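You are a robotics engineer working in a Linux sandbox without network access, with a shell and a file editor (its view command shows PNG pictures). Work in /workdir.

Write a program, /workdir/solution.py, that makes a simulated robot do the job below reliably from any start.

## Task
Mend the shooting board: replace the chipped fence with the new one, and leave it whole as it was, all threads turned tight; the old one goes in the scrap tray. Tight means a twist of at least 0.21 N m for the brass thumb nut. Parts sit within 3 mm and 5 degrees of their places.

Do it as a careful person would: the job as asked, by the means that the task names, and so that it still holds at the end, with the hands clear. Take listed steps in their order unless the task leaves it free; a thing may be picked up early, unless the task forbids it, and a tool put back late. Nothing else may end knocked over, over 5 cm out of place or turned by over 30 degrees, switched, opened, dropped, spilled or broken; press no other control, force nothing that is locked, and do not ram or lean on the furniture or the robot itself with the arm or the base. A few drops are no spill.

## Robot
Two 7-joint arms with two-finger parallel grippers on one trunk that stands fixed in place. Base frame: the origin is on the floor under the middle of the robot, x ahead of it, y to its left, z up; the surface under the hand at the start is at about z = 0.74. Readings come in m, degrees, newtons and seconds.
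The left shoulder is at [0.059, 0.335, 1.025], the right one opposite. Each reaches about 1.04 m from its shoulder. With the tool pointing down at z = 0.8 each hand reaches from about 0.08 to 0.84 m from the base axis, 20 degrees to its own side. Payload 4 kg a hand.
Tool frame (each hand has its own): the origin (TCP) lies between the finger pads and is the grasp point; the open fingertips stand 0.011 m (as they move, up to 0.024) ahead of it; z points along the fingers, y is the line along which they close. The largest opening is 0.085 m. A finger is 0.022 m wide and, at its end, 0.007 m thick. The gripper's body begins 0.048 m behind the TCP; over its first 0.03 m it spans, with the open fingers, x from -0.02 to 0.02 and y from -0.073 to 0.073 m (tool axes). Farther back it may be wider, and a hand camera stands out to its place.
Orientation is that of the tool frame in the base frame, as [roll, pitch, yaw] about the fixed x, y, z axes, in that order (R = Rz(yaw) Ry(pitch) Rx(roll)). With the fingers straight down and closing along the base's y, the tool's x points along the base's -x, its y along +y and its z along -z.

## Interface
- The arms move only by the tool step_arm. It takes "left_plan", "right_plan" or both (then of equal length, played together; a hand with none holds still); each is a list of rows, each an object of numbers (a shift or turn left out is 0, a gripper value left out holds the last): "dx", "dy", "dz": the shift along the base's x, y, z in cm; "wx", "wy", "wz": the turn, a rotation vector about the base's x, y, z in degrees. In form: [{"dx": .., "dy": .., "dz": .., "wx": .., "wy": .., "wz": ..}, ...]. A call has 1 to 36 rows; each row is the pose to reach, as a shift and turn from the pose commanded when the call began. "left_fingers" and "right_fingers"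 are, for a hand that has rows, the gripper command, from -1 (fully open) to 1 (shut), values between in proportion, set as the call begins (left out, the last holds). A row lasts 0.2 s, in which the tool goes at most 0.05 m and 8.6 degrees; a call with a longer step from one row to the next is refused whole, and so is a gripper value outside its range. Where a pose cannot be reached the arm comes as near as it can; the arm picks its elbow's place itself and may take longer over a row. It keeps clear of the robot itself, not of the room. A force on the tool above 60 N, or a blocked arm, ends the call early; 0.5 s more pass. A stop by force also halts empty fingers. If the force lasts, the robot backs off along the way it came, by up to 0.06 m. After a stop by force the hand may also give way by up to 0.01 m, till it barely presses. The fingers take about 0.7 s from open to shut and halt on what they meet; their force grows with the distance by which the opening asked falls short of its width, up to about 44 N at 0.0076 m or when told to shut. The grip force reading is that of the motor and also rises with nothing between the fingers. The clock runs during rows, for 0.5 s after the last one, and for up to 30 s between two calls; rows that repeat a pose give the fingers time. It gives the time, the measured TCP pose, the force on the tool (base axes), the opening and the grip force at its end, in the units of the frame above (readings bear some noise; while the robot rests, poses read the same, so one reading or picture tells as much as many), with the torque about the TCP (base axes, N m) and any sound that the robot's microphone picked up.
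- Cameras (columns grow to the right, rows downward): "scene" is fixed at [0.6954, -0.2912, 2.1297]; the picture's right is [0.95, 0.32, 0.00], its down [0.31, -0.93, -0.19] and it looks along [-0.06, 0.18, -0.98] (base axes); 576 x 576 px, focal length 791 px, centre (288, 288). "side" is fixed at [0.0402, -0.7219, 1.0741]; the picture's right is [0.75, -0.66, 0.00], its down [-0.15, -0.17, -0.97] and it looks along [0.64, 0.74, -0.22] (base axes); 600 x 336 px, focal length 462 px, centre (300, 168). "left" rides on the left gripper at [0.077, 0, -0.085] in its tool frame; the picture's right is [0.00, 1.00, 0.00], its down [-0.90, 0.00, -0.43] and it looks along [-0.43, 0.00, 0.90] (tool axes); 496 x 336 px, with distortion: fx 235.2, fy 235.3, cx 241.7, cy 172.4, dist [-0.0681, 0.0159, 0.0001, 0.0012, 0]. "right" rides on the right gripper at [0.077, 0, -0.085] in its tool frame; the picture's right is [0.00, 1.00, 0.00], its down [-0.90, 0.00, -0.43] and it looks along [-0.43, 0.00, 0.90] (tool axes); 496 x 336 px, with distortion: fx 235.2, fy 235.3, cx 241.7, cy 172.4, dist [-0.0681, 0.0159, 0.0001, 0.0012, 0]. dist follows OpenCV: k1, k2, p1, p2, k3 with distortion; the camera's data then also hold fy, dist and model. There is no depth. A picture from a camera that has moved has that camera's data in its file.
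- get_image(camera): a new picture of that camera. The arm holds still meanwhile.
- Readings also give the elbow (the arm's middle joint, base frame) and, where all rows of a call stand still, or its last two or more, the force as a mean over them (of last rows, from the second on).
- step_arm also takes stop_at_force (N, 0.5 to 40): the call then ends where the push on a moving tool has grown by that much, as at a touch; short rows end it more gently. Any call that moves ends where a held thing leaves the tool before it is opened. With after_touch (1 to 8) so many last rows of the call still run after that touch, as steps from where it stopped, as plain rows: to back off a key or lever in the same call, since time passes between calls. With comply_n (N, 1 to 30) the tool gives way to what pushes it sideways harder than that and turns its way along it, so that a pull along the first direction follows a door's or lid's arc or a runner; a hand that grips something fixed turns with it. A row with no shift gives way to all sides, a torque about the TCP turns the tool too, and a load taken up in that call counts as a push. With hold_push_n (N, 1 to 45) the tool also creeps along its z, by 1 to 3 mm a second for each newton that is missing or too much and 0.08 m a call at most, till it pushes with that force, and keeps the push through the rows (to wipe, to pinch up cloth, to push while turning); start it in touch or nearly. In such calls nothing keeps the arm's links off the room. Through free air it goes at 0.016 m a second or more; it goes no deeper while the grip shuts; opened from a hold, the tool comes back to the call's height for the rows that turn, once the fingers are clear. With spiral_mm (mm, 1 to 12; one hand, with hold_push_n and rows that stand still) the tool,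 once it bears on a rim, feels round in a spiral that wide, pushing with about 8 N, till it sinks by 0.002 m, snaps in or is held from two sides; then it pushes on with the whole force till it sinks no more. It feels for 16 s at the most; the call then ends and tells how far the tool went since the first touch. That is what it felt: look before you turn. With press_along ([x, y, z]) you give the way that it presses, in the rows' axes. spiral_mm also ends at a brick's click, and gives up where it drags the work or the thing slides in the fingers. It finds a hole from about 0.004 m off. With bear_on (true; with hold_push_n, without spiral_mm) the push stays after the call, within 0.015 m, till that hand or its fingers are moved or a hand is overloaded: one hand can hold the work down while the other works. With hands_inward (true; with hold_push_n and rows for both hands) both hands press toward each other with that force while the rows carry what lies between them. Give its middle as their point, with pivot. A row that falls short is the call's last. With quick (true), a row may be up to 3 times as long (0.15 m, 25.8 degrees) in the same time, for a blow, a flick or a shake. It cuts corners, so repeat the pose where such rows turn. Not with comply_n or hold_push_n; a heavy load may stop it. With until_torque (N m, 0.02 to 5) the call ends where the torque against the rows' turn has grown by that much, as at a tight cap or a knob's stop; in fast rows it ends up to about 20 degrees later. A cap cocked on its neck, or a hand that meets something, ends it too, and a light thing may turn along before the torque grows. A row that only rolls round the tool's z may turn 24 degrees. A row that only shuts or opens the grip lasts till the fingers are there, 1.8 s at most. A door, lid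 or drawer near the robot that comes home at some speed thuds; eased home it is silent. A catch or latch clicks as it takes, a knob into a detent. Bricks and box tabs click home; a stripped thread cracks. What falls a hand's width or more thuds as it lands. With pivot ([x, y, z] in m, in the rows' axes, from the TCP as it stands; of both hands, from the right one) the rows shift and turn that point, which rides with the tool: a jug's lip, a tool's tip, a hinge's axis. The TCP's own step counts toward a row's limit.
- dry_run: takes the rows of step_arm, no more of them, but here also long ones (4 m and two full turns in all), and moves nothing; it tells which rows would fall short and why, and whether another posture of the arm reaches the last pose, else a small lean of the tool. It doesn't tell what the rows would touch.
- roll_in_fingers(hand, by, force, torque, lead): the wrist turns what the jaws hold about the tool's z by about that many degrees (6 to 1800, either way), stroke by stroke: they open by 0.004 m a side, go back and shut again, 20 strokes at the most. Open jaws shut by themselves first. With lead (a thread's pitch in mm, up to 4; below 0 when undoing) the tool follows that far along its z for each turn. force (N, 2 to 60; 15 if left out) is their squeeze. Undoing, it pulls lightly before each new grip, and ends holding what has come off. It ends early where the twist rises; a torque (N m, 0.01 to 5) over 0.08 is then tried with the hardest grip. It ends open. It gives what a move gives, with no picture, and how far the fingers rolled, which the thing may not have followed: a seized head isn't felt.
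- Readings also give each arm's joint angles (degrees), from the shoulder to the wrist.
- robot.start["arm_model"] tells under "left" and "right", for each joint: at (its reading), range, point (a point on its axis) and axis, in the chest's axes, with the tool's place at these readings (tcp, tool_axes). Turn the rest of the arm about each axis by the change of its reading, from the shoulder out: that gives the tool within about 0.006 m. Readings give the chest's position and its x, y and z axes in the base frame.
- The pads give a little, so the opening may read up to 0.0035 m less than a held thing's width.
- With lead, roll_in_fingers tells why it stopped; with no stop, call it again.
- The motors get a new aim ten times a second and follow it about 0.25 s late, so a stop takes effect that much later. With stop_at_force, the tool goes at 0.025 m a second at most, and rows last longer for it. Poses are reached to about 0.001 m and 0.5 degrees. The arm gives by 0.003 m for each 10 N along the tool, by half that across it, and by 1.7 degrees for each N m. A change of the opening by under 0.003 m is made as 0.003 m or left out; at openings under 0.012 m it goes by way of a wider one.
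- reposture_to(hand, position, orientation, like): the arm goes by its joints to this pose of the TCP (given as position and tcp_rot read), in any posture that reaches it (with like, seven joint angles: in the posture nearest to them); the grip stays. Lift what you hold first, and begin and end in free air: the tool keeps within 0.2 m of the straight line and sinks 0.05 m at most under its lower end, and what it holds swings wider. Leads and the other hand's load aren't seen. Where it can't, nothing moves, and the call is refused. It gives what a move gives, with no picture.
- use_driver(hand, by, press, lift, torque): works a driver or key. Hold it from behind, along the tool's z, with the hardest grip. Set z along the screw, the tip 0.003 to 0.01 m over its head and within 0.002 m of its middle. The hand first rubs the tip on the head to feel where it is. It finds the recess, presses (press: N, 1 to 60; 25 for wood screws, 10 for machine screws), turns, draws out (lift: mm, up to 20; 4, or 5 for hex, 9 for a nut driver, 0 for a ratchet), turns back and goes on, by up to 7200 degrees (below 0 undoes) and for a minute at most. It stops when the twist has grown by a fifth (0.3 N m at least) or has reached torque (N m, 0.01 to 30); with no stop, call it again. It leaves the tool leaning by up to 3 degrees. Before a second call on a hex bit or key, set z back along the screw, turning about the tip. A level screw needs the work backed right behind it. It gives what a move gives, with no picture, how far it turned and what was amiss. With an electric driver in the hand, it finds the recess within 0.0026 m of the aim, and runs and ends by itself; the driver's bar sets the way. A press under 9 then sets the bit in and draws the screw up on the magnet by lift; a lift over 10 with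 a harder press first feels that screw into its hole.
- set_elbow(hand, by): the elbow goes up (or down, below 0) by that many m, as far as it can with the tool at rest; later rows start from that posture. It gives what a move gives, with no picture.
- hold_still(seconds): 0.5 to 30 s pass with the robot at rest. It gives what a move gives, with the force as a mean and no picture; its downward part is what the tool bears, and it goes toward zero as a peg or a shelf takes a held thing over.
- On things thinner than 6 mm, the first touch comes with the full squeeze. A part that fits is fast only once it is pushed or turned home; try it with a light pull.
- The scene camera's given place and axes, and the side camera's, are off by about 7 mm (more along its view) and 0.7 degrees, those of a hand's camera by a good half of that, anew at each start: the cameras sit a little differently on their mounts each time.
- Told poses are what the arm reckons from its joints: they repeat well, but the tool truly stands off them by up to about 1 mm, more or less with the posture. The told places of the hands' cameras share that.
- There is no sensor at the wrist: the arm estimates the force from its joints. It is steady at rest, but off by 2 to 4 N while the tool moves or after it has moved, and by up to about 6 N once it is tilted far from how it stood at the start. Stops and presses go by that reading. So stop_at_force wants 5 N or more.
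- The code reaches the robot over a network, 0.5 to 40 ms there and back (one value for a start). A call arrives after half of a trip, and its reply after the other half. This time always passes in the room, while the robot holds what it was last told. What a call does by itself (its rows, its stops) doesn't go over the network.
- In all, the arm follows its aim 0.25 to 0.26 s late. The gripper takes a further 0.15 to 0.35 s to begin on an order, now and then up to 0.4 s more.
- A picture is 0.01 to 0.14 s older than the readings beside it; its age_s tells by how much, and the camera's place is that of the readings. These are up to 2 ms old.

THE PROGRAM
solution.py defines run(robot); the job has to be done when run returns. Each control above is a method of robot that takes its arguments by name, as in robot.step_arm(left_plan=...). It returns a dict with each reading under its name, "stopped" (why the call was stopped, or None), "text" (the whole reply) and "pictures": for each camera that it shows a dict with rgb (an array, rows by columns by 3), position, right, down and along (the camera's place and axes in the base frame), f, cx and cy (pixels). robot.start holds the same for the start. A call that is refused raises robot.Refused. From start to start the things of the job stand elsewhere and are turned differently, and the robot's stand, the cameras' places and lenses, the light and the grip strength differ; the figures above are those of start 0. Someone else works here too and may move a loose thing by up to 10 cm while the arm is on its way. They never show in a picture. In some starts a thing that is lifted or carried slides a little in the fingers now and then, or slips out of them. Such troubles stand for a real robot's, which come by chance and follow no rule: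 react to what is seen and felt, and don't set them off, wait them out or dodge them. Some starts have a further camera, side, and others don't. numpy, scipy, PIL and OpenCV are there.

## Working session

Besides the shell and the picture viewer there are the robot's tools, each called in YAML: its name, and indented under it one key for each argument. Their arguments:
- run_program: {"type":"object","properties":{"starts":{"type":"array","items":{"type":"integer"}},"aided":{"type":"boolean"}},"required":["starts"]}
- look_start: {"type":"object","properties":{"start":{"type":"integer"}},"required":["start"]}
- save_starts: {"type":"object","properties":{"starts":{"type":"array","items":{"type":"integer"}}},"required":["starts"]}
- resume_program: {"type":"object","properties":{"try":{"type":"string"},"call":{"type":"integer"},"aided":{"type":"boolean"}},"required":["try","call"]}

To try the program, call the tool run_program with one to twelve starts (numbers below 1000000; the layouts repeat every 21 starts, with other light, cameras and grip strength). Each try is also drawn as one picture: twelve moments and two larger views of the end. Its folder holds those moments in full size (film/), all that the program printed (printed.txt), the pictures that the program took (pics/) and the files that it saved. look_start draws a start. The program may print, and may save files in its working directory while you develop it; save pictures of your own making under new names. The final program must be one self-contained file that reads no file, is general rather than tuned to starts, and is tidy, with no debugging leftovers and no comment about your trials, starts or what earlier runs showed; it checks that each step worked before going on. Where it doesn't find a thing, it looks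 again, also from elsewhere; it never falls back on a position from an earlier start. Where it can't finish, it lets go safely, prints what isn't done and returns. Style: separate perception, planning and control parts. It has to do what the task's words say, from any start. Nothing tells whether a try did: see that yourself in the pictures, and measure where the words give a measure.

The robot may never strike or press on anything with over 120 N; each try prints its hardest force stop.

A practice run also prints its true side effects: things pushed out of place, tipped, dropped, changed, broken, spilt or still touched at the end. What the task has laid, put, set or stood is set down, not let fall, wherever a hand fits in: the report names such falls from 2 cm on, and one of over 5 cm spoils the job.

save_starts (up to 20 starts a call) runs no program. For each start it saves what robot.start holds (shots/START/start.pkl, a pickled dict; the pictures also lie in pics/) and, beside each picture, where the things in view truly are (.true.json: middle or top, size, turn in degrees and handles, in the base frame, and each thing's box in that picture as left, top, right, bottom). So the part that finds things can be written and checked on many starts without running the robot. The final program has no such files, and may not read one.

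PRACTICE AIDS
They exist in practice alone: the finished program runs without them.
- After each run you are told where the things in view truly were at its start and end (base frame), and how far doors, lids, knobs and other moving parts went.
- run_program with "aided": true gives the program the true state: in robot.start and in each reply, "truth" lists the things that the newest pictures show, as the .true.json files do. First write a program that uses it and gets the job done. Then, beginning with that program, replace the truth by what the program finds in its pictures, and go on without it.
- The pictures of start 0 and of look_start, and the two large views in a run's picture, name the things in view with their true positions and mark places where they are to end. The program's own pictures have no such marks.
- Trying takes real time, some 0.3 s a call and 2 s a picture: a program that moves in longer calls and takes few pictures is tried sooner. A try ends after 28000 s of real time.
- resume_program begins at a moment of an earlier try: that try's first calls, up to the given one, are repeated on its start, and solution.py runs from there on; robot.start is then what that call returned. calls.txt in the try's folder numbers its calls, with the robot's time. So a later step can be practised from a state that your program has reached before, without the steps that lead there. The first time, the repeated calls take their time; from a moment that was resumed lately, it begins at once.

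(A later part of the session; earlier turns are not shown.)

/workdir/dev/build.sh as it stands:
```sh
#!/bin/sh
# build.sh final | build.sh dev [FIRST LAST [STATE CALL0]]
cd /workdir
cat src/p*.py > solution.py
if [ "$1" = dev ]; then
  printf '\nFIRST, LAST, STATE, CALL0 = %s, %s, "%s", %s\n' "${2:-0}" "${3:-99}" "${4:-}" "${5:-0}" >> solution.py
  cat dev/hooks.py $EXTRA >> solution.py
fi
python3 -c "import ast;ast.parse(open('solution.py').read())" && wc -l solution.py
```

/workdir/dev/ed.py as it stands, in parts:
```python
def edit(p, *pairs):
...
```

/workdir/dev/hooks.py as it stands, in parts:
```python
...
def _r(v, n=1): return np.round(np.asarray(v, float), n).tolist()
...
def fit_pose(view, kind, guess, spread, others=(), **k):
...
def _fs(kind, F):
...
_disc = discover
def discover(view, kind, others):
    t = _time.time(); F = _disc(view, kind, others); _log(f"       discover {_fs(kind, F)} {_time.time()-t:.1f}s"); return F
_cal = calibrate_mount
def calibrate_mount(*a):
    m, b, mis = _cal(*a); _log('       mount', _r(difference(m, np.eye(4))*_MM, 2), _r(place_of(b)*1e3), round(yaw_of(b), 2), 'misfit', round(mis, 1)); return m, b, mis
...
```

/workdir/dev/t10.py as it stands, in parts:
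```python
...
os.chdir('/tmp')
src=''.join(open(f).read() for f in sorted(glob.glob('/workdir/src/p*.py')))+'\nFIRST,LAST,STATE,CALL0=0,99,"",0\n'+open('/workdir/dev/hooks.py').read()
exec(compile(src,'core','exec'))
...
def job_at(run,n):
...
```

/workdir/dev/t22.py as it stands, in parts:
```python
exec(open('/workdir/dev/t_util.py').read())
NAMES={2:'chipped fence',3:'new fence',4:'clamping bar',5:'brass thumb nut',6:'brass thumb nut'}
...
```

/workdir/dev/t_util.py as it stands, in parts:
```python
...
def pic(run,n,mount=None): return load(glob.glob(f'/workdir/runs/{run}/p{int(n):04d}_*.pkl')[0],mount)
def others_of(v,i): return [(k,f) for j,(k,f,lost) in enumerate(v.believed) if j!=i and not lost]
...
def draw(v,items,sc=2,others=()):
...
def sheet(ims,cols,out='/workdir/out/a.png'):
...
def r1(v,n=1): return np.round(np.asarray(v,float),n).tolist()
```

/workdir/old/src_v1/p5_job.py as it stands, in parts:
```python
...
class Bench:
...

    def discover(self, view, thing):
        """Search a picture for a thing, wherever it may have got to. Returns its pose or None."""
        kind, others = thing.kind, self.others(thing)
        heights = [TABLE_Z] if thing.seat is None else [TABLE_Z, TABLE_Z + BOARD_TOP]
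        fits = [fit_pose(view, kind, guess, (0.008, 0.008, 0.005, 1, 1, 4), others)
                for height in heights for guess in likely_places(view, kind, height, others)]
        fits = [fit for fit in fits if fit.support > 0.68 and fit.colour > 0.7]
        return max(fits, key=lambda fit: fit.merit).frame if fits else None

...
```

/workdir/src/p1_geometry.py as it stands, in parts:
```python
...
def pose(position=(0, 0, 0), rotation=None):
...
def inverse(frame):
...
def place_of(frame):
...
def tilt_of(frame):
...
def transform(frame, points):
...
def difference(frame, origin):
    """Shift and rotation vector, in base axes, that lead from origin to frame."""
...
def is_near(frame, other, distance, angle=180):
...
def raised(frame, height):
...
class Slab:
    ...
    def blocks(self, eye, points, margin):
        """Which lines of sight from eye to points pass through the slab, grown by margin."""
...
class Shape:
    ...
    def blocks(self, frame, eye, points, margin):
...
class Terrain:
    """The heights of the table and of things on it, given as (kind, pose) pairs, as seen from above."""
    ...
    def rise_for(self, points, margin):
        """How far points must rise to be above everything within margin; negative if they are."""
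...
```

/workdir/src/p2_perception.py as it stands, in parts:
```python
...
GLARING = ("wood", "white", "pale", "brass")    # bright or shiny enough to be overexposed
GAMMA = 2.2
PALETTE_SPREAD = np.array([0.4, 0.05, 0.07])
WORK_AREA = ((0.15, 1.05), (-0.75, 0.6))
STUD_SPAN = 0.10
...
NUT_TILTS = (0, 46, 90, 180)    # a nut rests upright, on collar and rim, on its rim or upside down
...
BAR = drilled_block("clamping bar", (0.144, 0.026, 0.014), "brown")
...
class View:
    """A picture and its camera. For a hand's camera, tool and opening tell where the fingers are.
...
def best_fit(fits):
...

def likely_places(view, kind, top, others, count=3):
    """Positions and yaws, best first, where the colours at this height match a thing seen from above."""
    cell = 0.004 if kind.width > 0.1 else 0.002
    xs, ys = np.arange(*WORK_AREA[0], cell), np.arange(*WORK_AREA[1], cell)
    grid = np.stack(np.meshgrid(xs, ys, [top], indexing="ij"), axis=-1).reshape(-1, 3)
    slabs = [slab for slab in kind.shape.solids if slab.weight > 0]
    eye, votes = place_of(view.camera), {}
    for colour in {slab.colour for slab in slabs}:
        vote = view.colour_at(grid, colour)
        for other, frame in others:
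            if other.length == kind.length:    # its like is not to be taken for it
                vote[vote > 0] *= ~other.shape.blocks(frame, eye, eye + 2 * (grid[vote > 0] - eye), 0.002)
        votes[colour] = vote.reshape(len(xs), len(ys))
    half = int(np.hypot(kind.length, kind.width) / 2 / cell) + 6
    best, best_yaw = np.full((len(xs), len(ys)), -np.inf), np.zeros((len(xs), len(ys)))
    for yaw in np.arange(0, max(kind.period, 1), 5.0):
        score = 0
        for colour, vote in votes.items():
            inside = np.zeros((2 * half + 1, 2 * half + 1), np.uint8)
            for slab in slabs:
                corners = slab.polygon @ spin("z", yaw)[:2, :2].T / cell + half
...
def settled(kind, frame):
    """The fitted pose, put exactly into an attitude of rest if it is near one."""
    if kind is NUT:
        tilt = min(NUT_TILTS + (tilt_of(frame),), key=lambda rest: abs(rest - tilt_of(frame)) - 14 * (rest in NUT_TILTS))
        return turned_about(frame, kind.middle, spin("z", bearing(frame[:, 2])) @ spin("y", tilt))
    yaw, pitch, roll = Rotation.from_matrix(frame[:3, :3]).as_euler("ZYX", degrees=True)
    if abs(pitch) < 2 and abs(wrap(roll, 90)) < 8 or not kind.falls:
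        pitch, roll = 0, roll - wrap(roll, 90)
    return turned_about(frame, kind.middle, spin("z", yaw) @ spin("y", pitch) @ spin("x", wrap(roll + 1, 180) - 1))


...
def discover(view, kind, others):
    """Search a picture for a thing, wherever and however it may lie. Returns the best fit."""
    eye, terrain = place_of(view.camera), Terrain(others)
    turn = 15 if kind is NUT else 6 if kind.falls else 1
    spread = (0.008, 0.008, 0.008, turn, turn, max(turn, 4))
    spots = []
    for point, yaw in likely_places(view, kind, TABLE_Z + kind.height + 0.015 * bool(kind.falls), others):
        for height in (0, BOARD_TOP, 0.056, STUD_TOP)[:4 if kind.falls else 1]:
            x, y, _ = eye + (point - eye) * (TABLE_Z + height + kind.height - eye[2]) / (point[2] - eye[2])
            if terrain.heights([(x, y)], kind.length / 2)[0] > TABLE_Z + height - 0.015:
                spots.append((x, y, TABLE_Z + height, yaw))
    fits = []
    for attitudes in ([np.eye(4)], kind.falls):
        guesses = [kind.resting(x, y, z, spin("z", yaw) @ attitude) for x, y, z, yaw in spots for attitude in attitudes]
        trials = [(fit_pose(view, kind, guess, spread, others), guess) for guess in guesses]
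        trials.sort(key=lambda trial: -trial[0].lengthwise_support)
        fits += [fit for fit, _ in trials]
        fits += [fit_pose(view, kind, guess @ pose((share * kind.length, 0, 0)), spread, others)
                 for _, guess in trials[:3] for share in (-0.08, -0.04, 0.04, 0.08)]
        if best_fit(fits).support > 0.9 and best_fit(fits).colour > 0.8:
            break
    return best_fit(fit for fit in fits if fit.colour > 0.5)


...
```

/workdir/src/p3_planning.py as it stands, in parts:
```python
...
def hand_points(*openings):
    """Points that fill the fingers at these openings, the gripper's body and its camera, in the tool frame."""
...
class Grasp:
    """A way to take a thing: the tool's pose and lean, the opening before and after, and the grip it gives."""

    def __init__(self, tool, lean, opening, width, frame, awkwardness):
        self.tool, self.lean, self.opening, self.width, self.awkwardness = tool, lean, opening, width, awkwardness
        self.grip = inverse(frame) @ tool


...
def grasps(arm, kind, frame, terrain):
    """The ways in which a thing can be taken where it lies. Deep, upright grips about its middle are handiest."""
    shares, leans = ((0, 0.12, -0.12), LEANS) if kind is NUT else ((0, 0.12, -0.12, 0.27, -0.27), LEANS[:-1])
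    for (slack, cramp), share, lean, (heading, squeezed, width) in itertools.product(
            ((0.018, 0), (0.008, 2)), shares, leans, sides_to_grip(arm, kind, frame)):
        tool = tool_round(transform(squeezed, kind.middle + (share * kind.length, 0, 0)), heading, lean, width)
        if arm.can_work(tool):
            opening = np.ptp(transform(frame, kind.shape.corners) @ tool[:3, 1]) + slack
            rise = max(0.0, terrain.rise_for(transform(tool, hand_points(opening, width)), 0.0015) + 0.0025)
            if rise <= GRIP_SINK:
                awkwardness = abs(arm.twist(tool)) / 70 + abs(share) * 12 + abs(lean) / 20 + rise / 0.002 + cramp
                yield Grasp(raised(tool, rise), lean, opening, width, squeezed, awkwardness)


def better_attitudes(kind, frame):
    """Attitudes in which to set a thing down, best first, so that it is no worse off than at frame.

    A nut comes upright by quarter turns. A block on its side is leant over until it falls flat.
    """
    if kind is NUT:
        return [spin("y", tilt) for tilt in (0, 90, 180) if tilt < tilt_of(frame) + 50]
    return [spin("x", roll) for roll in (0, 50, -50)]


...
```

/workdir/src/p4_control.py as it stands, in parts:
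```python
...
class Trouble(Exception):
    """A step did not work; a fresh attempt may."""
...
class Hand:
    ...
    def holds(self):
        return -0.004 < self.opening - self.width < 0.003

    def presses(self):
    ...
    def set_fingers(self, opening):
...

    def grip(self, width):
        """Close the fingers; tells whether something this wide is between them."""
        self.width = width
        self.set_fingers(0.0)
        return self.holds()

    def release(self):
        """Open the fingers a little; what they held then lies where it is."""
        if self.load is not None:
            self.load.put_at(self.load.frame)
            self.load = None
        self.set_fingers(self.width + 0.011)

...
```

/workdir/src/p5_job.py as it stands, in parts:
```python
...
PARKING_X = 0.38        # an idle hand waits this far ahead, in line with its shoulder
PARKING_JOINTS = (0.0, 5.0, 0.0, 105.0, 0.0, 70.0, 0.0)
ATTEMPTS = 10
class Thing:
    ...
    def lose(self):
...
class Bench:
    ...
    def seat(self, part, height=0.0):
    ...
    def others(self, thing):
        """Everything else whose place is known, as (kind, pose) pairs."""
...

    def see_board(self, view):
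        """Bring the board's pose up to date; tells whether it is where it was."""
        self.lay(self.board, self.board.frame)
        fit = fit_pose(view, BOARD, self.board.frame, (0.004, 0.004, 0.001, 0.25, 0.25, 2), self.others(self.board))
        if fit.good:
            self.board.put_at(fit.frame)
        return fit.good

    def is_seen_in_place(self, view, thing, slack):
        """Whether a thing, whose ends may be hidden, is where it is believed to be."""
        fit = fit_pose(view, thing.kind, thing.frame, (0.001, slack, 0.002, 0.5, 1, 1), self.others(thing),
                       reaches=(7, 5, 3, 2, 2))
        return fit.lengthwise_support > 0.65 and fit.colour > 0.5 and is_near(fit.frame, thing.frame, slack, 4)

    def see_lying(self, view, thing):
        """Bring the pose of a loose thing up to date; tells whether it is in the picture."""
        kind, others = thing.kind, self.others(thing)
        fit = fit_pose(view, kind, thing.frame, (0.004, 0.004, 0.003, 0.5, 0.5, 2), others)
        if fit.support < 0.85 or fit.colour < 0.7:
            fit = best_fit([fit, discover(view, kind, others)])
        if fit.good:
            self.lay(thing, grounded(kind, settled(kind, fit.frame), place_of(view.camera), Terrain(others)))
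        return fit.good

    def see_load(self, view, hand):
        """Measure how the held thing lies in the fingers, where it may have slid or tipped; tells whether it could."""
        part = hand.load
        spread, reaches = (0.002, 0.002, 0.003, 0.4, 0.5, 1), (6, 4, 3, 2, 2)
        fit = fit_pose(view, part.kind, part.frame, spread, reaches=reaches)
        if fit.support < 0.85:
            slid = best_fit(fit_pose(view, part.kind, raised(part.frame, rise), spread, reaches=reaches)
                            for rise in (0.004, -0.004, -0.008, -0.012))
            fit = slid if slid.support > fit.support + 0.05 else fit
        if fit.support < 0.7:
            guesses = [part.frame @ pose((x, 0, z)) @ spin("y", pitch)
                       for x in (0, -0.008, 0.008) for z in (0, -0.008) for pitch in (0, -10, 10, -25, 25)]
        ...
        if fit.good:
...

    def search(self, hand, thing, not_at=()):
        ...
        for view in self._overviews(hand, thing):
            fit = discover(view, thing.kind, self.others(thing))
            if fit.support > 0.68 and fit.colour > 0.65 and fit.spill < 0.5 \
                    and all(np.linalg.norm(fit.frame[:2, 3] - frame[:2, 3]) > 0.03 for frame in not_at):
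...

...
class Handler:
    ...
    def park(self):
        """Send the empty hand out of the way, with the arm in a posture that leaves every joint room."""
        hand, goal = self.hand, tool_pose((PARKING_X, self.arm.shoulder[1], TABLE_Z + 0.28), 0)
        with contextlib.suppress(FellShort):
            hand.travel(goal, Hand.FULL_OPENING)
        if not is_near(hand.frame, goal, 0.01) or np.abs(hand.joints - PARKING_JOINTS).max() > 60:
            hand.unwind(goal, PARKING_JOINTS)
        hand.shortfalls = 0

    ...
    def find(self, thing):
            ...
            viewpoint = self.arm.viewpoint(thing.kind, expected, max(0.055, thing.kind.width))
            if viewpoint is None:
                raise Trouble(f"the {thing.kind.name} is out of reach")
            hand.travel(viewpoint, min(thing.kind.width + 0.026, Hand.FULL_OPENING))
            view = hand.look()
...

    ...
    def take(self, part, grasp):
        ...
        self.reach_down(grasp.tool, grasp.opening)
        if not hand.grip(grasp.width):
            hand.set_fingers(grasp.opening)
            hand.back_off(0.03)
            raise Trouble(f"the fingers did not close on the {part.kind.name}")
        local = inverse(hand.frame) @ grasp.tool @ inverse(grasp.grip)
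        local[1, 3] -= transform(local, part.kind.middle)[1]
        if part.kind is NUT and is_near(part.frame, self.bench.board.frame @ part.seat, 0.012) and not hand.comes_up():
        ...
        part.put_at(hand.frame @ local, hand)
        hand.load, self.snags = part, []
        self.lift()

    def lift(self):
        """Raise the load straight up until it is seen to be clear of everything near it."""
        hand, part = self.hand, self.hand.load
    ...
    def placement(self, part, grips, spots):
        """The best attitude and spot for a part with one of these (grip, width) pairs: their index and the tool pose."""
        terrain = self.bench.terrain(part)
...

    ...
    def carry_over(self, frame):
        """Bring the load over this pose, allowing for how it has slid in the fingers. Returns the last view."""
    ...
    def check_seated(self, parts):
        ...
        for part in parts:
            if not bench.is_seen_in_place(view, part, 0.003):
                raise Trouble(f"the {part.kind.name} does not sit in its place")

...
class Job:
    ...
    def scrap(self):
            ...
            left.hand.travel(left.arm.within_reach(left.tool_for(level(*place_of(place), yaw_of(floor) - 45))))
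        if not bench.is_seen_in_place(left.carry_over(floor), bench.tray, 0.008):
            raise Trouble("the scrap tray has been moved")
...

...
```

```bash
cd /workdir && cat dev/ed.py && cat > /tmp/e4.py <<'E'
exec(open('/workdir/dev/ed.py').read())
edit(2,
('''def likely_places(view, kind, top, others, count=3):''',
'''def in_line_with_its_like(view, kind, points, others):
    """Which points are seen in line with another thing of the same size, which is not to be taken for this one."""
    eye, in_line = place_of(view.camera), np.zeros(len(points), bool)
    for other, frame in others:
        if other.length == kind.length:
            in_line |= other.shape.blocks(frame, eye, 2 * points - eye, 0.002)
    return in_line


def likely_places(view, kind, top, others, count=3):'''),
('''    eye, votes = place_of(view.camera), {}
''','''    votes = {}
'''),
('''        for other, frame in others:
            if other.length == kind.length:    # its like is not to be taken for it
                vote[vote > 0] *= ~other.shape.blocks(frame, eye, eye + 2 * (grid[vote > 0] - eye), 0.002)
''','''        vote[vote > 0] *= ~in_line_with_its_like(view, kind, grid[vote > 0], others)
'''),
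('''        tilt = min(NUT_TILTS + (tilt_of(frame),), key=lambda rest: abs(rest - tilt_of(frame)) - 14 * (rest in NUT_TILTS))
''','''        tilt = next((rest for rest in NUT_TILTS if abs(rest - tilt_of(frame)) < 14), tilt_of(frame))
'''),
('''def discover(view, kind, others):
    """Search a picture for a thing, wherever and however it may lie. Returns the best fit."""
    eye, terrain = place_of(view.camera), Terrain(others)
''','''def discover(view, kind, others, hints=()):
    """Search a picture for a thing, at the poses in hints and wherever and however it may lie. Returns the best fit."""
    def best_of(fits):
        return best_fit(fit for fit in fits if fit.colour > 0.5
                        and not in_line_with_its_like(view, kind, transform(fit.frame, [kind.middle]), others)[0])

    eye, terrain = place_of(view.camera), Terrain(others)
'''),
('''    fits = []
    for attitudes in''','''    fits = [fit_pose(view, kind, hint, (0.002, 0.002, 0.002, 0.5, 0.5, 1), others, (6, 4, 3, 2, 2)) for hint in hints]
    for attitudes in'''),
('''        if best_fit(fits).support > 0.9 and best_fit(fits).colour > 0.8:
            break
    return best_fit(fit for fit in fits if fit.colour > 0.5)
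''','''        if best_of(fits).support > 0.9 and best_of(fits).colour > 0.8:
            break
    return best_of(fits)
'''))
edit(3,
('''    """A way to take a thing: the tool's pose and lean, the opening before and after, and the grip it gives."""

    def __init__(self, tool, lean, opening, width, frame, awkwardness):
        self.tool, self.lean, self.opening, self.width, self.awkwardness = tool, lean, opening, width, awkwardness
        self.grip = inverse(frame) @ tool
''','''    """A way to take a thing: the tool's pose and lean, and the grip it gives once the thing is squeezed to frame.

    The fingers come down with opening, meet the thing at span and end at width.
    """

    def __init__(self, tool, lean, openings, frame, awkwardness):
        self.tool, self.lean, self.awkwardness = tool, lean, awkwardness
        self.opening, self.span, self.width = openings
        self.grip = inverse(frame) @ tool
'''),
('''            opening = np.ptp(transform(frame, kind.shape.corners) @ tool[:3, 1]) + slack
            rise = max(0.0, terrain.rise_for(transform(tool, hand_points(opening, width)), 0.0015) + 0.0025)
''','''            span = np.ptp(transform(frame, kind.shape.corners) @ tool[:3, 1])
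            rise = max(0.0, terrain.rise_for(transform(tool, hand_points(span + slack, width)), 0.0015) + 0.0025)
'''),
('''Grasp(raised(tool, rise), lean, opening, width, squeezed, awkwardness)''','''Grasp(raised(tool, rise), lean, (span + slack, span, width), squeezed, awkwardness)'''),
('''for roll in (0, 50, -50)]''','''for roll in (0, 25, -25, 50, -50)]'''))
edit(4,
('''        return -0.004 < self.opening - self.width < 0.003
''','''        return self.opening > self.width - 0.004
'''),
('''    def grip(self, width):
        """Close the fingers; tells whether something this wide is between them."""
        self.width = width
        self.set_fingers(0.0)
        return self.holds()
''','''    def grip(self, width, span=0.0):
        """Close the fingers; tells whether something this wide, or as wide as span at most, is between them."""
        self.width = width
        self.set_fingers(0.0)
        return self.holds() and self.opening < max(width, span) + 0.003
'''),
('''self.set_fingers(self.width + 0.011)''','''self.set_fingers(max(self.width, self.opening) + 0.011)'''))
edit(5,
('''PARKING_JOINTS = (0.0, 5.0, 0.0, 105.0, 0.0, 70.0, 0.0)''','''PARKING_JOINTS = (0.0, 17.0, 0.0, 93.0, 0.0, 85.0, 0.0)'''),
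('''    def see_board(self, view):''','''    def discover(self, view, thing):
        """Search a picture for a thing; a part that is let fall near the studs may be back in its seat."""
        hints = [] if thing.seat is None or self.board.lost else [self.board.frame @ thing.seat]
        return discover(view, thing.kind, self.others(thing), hints)

    def see_board(self, view):'''),
('''best_fit([fit, discover(view, kind, others)])''','''best_fit([fit, self.discover(view, thing)])'''),
('''            fit = discover(view, thing.kind, self.others(thing))
''','''            fit = self.discover(view, thing)
'''),
('''TABLE_Z + 0.28), 0)
''','''TABLE_Z + 0.28), 0, -15)
'''),
('''        if not is_near(hand.frame, goal, 0.01) or np.abs(hand.joints - PARKING_JOINTS).max() > 60:
''','''        if not is_near(hand.frame, goal, 0.01) or np.abs(hand.joints - PARKING_JOINTS).max() > 35:
'''),
('''            if viewpoint is None:
                raise''','''            if viewpoint is None:
                thing.lose()
                raise'''),
('''        if not hand.grip(grasp.width):
''','''        if not hand.grip(grasp.width, grasp.span):
'''),
('''        local = inverse(hand.frame) @ grasp.tool @ inverse(grasp.grip)
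''','''        askew = hand.opening > grasp.width + 0.003
        local = inverse(hand.frame) @ (part.frame if askew else grasp.tool @ inverse(grasp.grip))
'''),
('''        hand.load, self.snags = part, []
        self.lift()
''','''        hand.load, self.snags = part, []
        self.lift()
        if askew:
            raise Trouble(f"the {part.kind.name} is held by its corners")
'''),
('''        """The best attitude and spot for a part with one of these (grip, width) pairs: their index and the tool pose."""''',
'''        """The best way to set a part on a spot with one of these (grip, width) pairs: its index and the tool pose."""'''))
E
python3 /tmp/e4.py && sed -i 's/^def discover(view, kind, others):$/def discover(view, kind, others, hints=()):/; s/F = _disc(view, kind, others);/F = _disc(view, kind, others, hints);/' dev/hooks.py && cat > /tmp/t.py <<'E'
exec(open('dev/t10.py').read())
def show(run,n,name):
    job,o=job_at(run,n); b=job.bench; th={'bar':b.bar,'far':b.nuts[1],'old':b.old,'new':b.new}[name]
    c=list(o['pictures'])[0]; h=getattr(job,c).hand if c!='scene' else None
    v=View(o['pictures'][c],h.mount,h.frame,h.opening) if h else View(o['pictures'][c])
    F=b.discover(v,th); print(run,n,_fs(th.kind,F))
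for n in (185,187,189,191,193,195,213): show('025_start51',n,'bar')
for n in (120,122): show('025_start49',n,'far')
for n in (172,174,187,189): show('025_start34',n,'old')
show('024_start45',234,'old')
E
python3 /tmp/t.py
```

```text
def edit(p, *pairs):
    p='/workdir/src/'+{1:'p1_geometry',2:'p2_perception',3:'p3_planning',4:'p4_control',5:'p5_job'}[p]+'.py' if isinstance(p,int) else p
    s=open(p).read()
    for a,b in pairs:
        assert s.count(a)==1,(p,a,s.count(a))
        s=s.replace(a,b)
    open(p,'w').write(s)Traceback (most recent call last):
  File "/tmp/t.py", line 7, in <module>
    for n in (185,187,189,191,193,195,213): show('025_start51',n,'bar')
                                            ~~~~^^^^^^^^^^^^^^^^^^^^^^^
  File "/tmp/t.py", line 6, in show
    F=b.discover(v,th); print(run,n,_fs(th.kind,F))
  File "core", line 1152, in discover
  File "core", line 1789, in discover
  File "core", line 576, in discover
TypeError: fit_pose() takes from 4 to 5 positional arguments but 6 were given
```

```bash
cd /workdir && python3 - <<'E'
exec(open('/workdir/dev/ed.py').read())
edit(2,('''    fits = [fit_pose(view, kind, hint, (0.002, 0.002, 0.002, 0.5, 0.5, 1), others, (6, 4, 3, 2, 2)) for hint in hints]
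''','''    fits = [fit_pose(view, kind, hint, (0.002, 0.002, 0.002, 0.5, 0.5, 1), others, reaches=SHORT_REACHES)
            for hint in hints]
'''),
('''GAMMA = 2.2
''','''GAMMA = 2.2
SHORT_REACHES = (6, 4, 3, 2, 2)    # pixels within which edges are sought, round by round, after a good guess
'''))
edit(5,('''        spread, reaches = (0.002, 0.002, 0.003, 0.4, 0.5, 1), (6, 4, 3, 2, 2)
        fit = fit_pose(view, part.kind, part.frame, spread, reaches=reaches)
''','''        spread = (0.002, 0.002, 0.003, 0.4, 0.5, 1)
        fit = fit_pose(view, part.kind, part.frame, spread, reaches=SHORT_REACHES)
'''),('''spread, reaches=reaches)
                            for rise''','''spread, reaches=SHORT_REACHES)
                            for rise'''))
E
python3 /tmp/t.py
```

```text
025_start51 185 clamping bar s0.94 c0.99/0.02 m[719.4,-134.5,802.7] y0.1 t0
025_start51 187 clamping bar s0.80 c1.00/0.23 m[718.6,-134.2,802.3] y0.1 t0
025_start51 189 clamping bar s0.56 c0.91/0.00 m[724.2,-134.7,815.9] y0.1 t5
025_start51 191 clamping bar s0.89 c1.00/0.00 m[719.7,-134.7,803.0] y0.1 t0
025_start51 193 clamping bar s0.86 c1.00/0.17 m[718.4,-134.3,802.2] y0.4 t0
025_start51 195 clamping bar s0.93 c0.99/0.00 m[717.7,-136.2,799.9] y-0.8 t6
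025_start51 213 clamping bar s0.89 c0.89/0.03 m[722.6,-121.5,787.4] y0.4 t89
025_start49 120 thumb nut none
025_start49 122 thumb nut none
025_start34 172 chipped fence s1.00 c1.00/0.26 m[679.9,59.8,756.2] y-175.9 t4
025_start34 174 chipped fence s0.90 c1.00/0.04 m[677.4,64.9,753.0] y177.0 t28
025_start34 187 chipped fence s0.38 c1.00/0.00 m[633.1,-64.6,764.6] y0.5 t33
025_start34 189 chipped fence s0.93 c0.99/0.02 m[669.6,66.3,791.1] y176.7 t29
024_start45 234 chipped fence s0.94 c0.99/0.17 m[718.4,-87.2,784.3] y-0.3 t2
```

```bash
cd /workdir && python3 - <<'E'
exec(open('/workdir/dev/ed.py').read())
edit(2,('''    def best_of(fits):
        return best_fit(fit for fit in fits if fit.colour > 0.5
                        and not in_line_with_its_like(view, kind, transform(fit.frame, [kind.middle]), others)[0])

    eye, terrain = place_of(view.camera), Terrain(others)
''','''    eye, terrain = place_of(view.camera), Terrain(others)

    def is_plausible(fit):
        middle = transform(fit.frame, [kind.middle])
        buried = kind.falls and terrain.rise_for(middle, -0.004) > 0.008
        return fit.colour > 0.5 and not buried and not in_line_with_its_like(view, kind, middle, others)[0]

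'''),
('''        if best_of(fits).support > 0.9 and best_of(fits).colour > 0.8:
            break
    return best_of(fits)
''','''        best = best_fit(filter(is_plausible, fits))
        if best.support > 0.9 and best.colour > 0.8:
            break
    return best
'''))
E
python3 /tmp/t.py; cat > /tmp/t2.py <<'E'
exec(open('dev/t_util.py').read())
ims=[]
for n in (189,213):
    v=pic('025_start51',n); b=v.believed[0][1]; seat=b@pose((.03,-.07,.056)); oth=others_of(v,4)
    F=fit_pose(v,BAR,seat,(0.002, 0.002, 0.002, 0.5, 0.5, 1),oth,SHORT_REACHES); print(F.support,F.lengthwise_support,F.colour,F.spill,r1(difference(F.frame,seat)*np.repeat([1e3,1],3)))
    ims.append(draw(v,[(BAR,F.frame)],2,oth))
sheet(ims,2)
E
python3 /tmp/t2.py
```

```text
025_start51 185 clamping bar s0.94 c0.99/0.02 m[719.4,-134.5,802.7] y0.1 t0
025_start51 187 clamping bar s0.80 c1.00/0.23 m[718.6,-134.2,802.3] y0.1 t0
025_start51 189 clamping bar s0.56 c0.91/0.00 m[724.2,-134.7,815.9] y0.1 t5
025_start51 191 clamping bar s0.89 c1.00/0.00 m[719.7,-134.7,803.0] y0.1 t0
025_start51 193 clamping bar s0.86 c1.00/0.17 m[718.4,-134.3,802.2] y0.4 t0
025_start51 195 clamping bar s0.93 c0.99/0.00 m[717.7,-136.2,799.9] y-0.8 t6
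025_start51 213 clamping bar s0.77 c1.00/0.04 m[719.0,-133.7,803.1] y0.1 t0
025_start49 120 thumb nut none
025_start49 122 thumb nut none
025_start34 172 chipped fence s0.93 c0.90/0.01 m[669.6,68.4,790.8] y176.9 t28
025_start34 174 chipped fence s0.47 c0.96/0.02 m[669.1,68.4,790.2] y176.8 t28
025_start34 187 chipped fence s0.38 c1.00/0.00 m[633.1,-64.6,764.6] y0.5 t33
025_start34 189 chipped fence s0.93 c0.99/0.02 m[669.6,66.3,791.1] y176.7 t29
024_start45 234 chipped fence s0.94 c0.99/0.17 m[718.4,-87.2,784.3] y-0.3 t2
0.4296066252587992 0.96875 0.9824561403508771 0.0 [-0.4, 0.3, 0.1, 0.0, 0.3, -0.1]
0.7714285714285717 0.9426523297491038 1.0 0.043859649122807015 [-1.4, 0.9, -0.3, -0.0, 0.0, -0.1]
```

View /workdir/out/a.png

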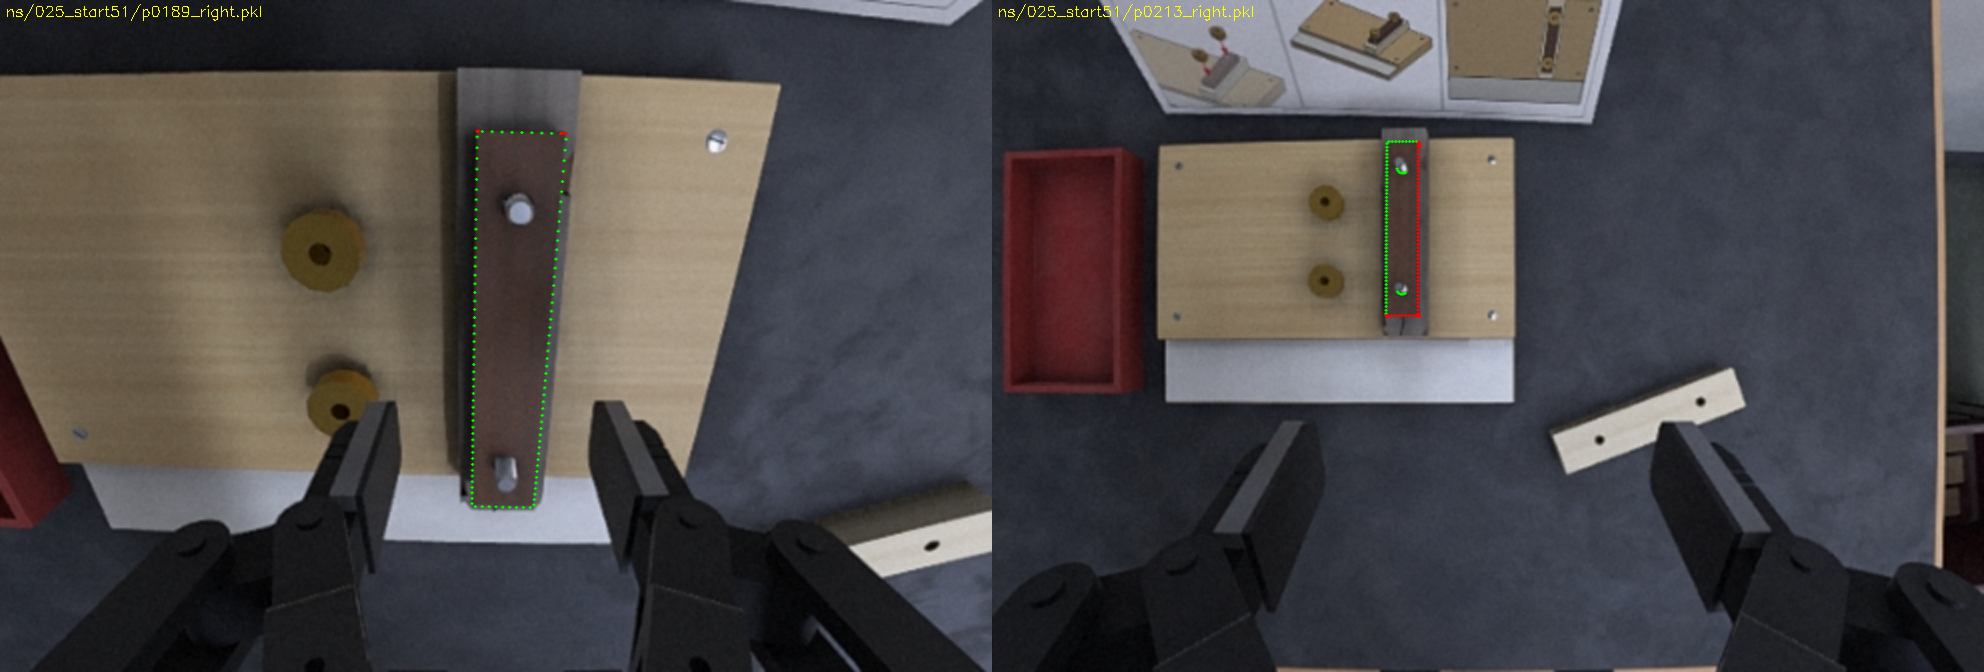

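```bash
cd /workdir && python3 - <<'E'
exec(open('/workdir/dev/ed.py').read())
edit(2,('''    fits = [fit_pose(view, kind, hint, (0.002, 0.002, 0.002, 0.5, 0.5, 1), others, reaches=SHORT_REACHES)
            for hint in hints]
''','''    fits = []
'''),
('''SHORT_REACHES = (6, 4, 3, 2, 2)    # pixels within which edges are sought, round by round, after a good guess
''',''),
('''def discover(view, kind, others, hints=()):
    """Search a picture for a thing, at the poses in hints and wherever and however it may lie. Returns the best fit."""''',
'''def discover(view, kind, others):
    """Search a picture for a thing, wherever and however it may lie. Returns the best fit."""'''))
edit(5,('''        spread = (0.002, 0.002, 0.003, 0.4, 0.5, 1)
        fit = fit_pose(view, part.kind, part.frame, spread, reaches=SHORT_REACHES)
''','''        spread, reaches = (0.002, 0.002, 0.003, 0.4, 0.5, 1), (6, 4, 3, 2, 2)
        fit = fit_pose(view, part.kind, part.frame, spread, reaches=reaches)
'''),('''spread, reaches=SHORT_REACHES)
                            for rise''','''spread, reaches=reaches)
                            for rise'''),
('''    def discover(self, view, thing):
        """Search a picture for a thing; a part that is let fall near the studs may be back in its seat."""
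        hints = [] if thing.seat is None or self.board.lost else [self.board.frame @ thing.seat]
        return discover(view, thing.kind, self.others(thing), hints)

''',''),
('''best_fit([fit, self.discover(view, thing)])''','''best_fit([fit, discover(view, kind, others)])'''),
('''            fit = self.discover(view, thing)
''','''            if self.see_back_in_seat(view, thing):
                return
            fit = discover(view, thing.kind, self.others(thing))
'''),
('''    def is_seen_in_place(self, view, thing, slack):
        """Whether a thing, whose ends may be hidden, is where it is believed to be."""
        fit = fit_pose(view, thing.kind, thing.frame, (0.001, slack, 0.002, 0.5, 1, 1), self.others(thing),
                       reaches=(7, 5, 3, 2, 2))
        return fit.lengthwise_support > 0.65 and fit.colour > 0.5 and is_near(fit.frame, thing.frame, slack, 4)
''','''    def is_seen_at(self, view, thing, frame, slack):
        """Whether a thing, whose ends may be hidden, is at this pose."""
        fit = fit_pose(view, thing.kind, frame, (0.001, slack, 0.002, 0.5, 1, 1), self.others(thing),
                       reaches=(7, 5, 3, 2, 2))
        return fit.lengthwise_support > 0.65 and fit.colour > 0.5 and is_near(fit.frame, frame, slack, 4)

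    def see_back_in_seat(self, view, thing):
        """Note if a block has slid down the studs into its seat; tells whether it has."""
        if thing not in (self.old, self.bar, self.new) or self.board.lost or thing is self.new and self.old.fitted:
            return False
        seated = self.is_seen_at(view, thing, self.board.frame @ thing.seat, 0.003)
        if seated:
            self.seat(thing)
        return seated
'''),
('''        kind, others = thing.kind, self.others(thing)
        fit = fit_pose(view, kind, thing.frame, (0.004''','''        if self.see_back_in_seat(view, thing):
            return True
        kind, others = thing.kind, self.others(thing)
        fit = fit_pose(view, kind, thing.frame, (0.004'''),
('''bench.is_seen_in_place(view, part, 0.003)''','''bench.is_seen_at(view, part, part.frame, 0.003)'''),
('''bench.is_seen_in_place(left.carry_over(floor), bench.tray, 0.008)''','''bench.is_seen_at(left.carry_over(floor), bench.tray, bench.tray.frame, 0.008)'''))
edit('/workdir/dev/hooks.py',('def discover(view, kind, others, hints=()):','def discover(view, kind, others):'),('_disc(view, kind, others, hints)','_disc(view, kind, others)'))
E
cat > /tmp/t.py <<'E'
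exec(open('/workdir/dev/t10.py').read())
import collections,random
stat=collections.Counter()
files=sorted(glob.glob('/workdir/runs/025_*/p0*_[rl]*.pkl')); random.seed(1); random.shuffle(files)
for f in files[:900]:
    run=f.split('/')[3]; n=int(f.split('/')[4][1:5])
    job,o=job_at(run,n); b=job.bench
    if b.board.lost: continue
    c=list(o['pictures'])[0]; h=getattr(job,c).hand
    if not h.calibrated: continue
    v=View(o['pictures'][c],h.mount,h.frame,h.opening)
    T={t['name']:t for t in o['truth'] if 'centre' in t}
    for th in (b.old,b.bar,b.new):
        if th is b.new and b.old.fitted or th is b.old and b.new.fitted: continue
        seat=b.board.frame@th.seat
        t=T.get(th.kind.name)
        true=t is not None and np.linalg.norm(np.array(t['centre'])-transform(seat,th.kind.middle))<0.005
        got=bool(b.is_seen_at(v,th,seat,0.003))
        stat[th.kind.name,bool(true),got]+=1
        if got and not true: print(run,n,th.kind.name,t and t['centre'],t and t['tilt'],_r(transform(seat,th.kind.middle),3))
print(sorted(stat.items()))
E
python3 /tmp/t.py
```

```text
[(('chipped fence', False, False), 253), (('chipped fence', True, False), 71), (('chipped fence', True, True), 159), (('clamping bar', False, False), 434), (('clamping bar', True, False), 43), (('clamping bar', True, True), 358), (('new fence', False, False), 254), (('new fence', True, False), 108), (('new fence', True, True), 244)]
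```

```bash
cd /workdir && EXTRA=dev/x_inject.py dev/build.sh dev 0 99 && df -h /workdir | tail -1 && du -sh runs
```

```text
1843 solution.py
/dev/vda        252G  5.4G   76G   7% /
3.8G	runs
```

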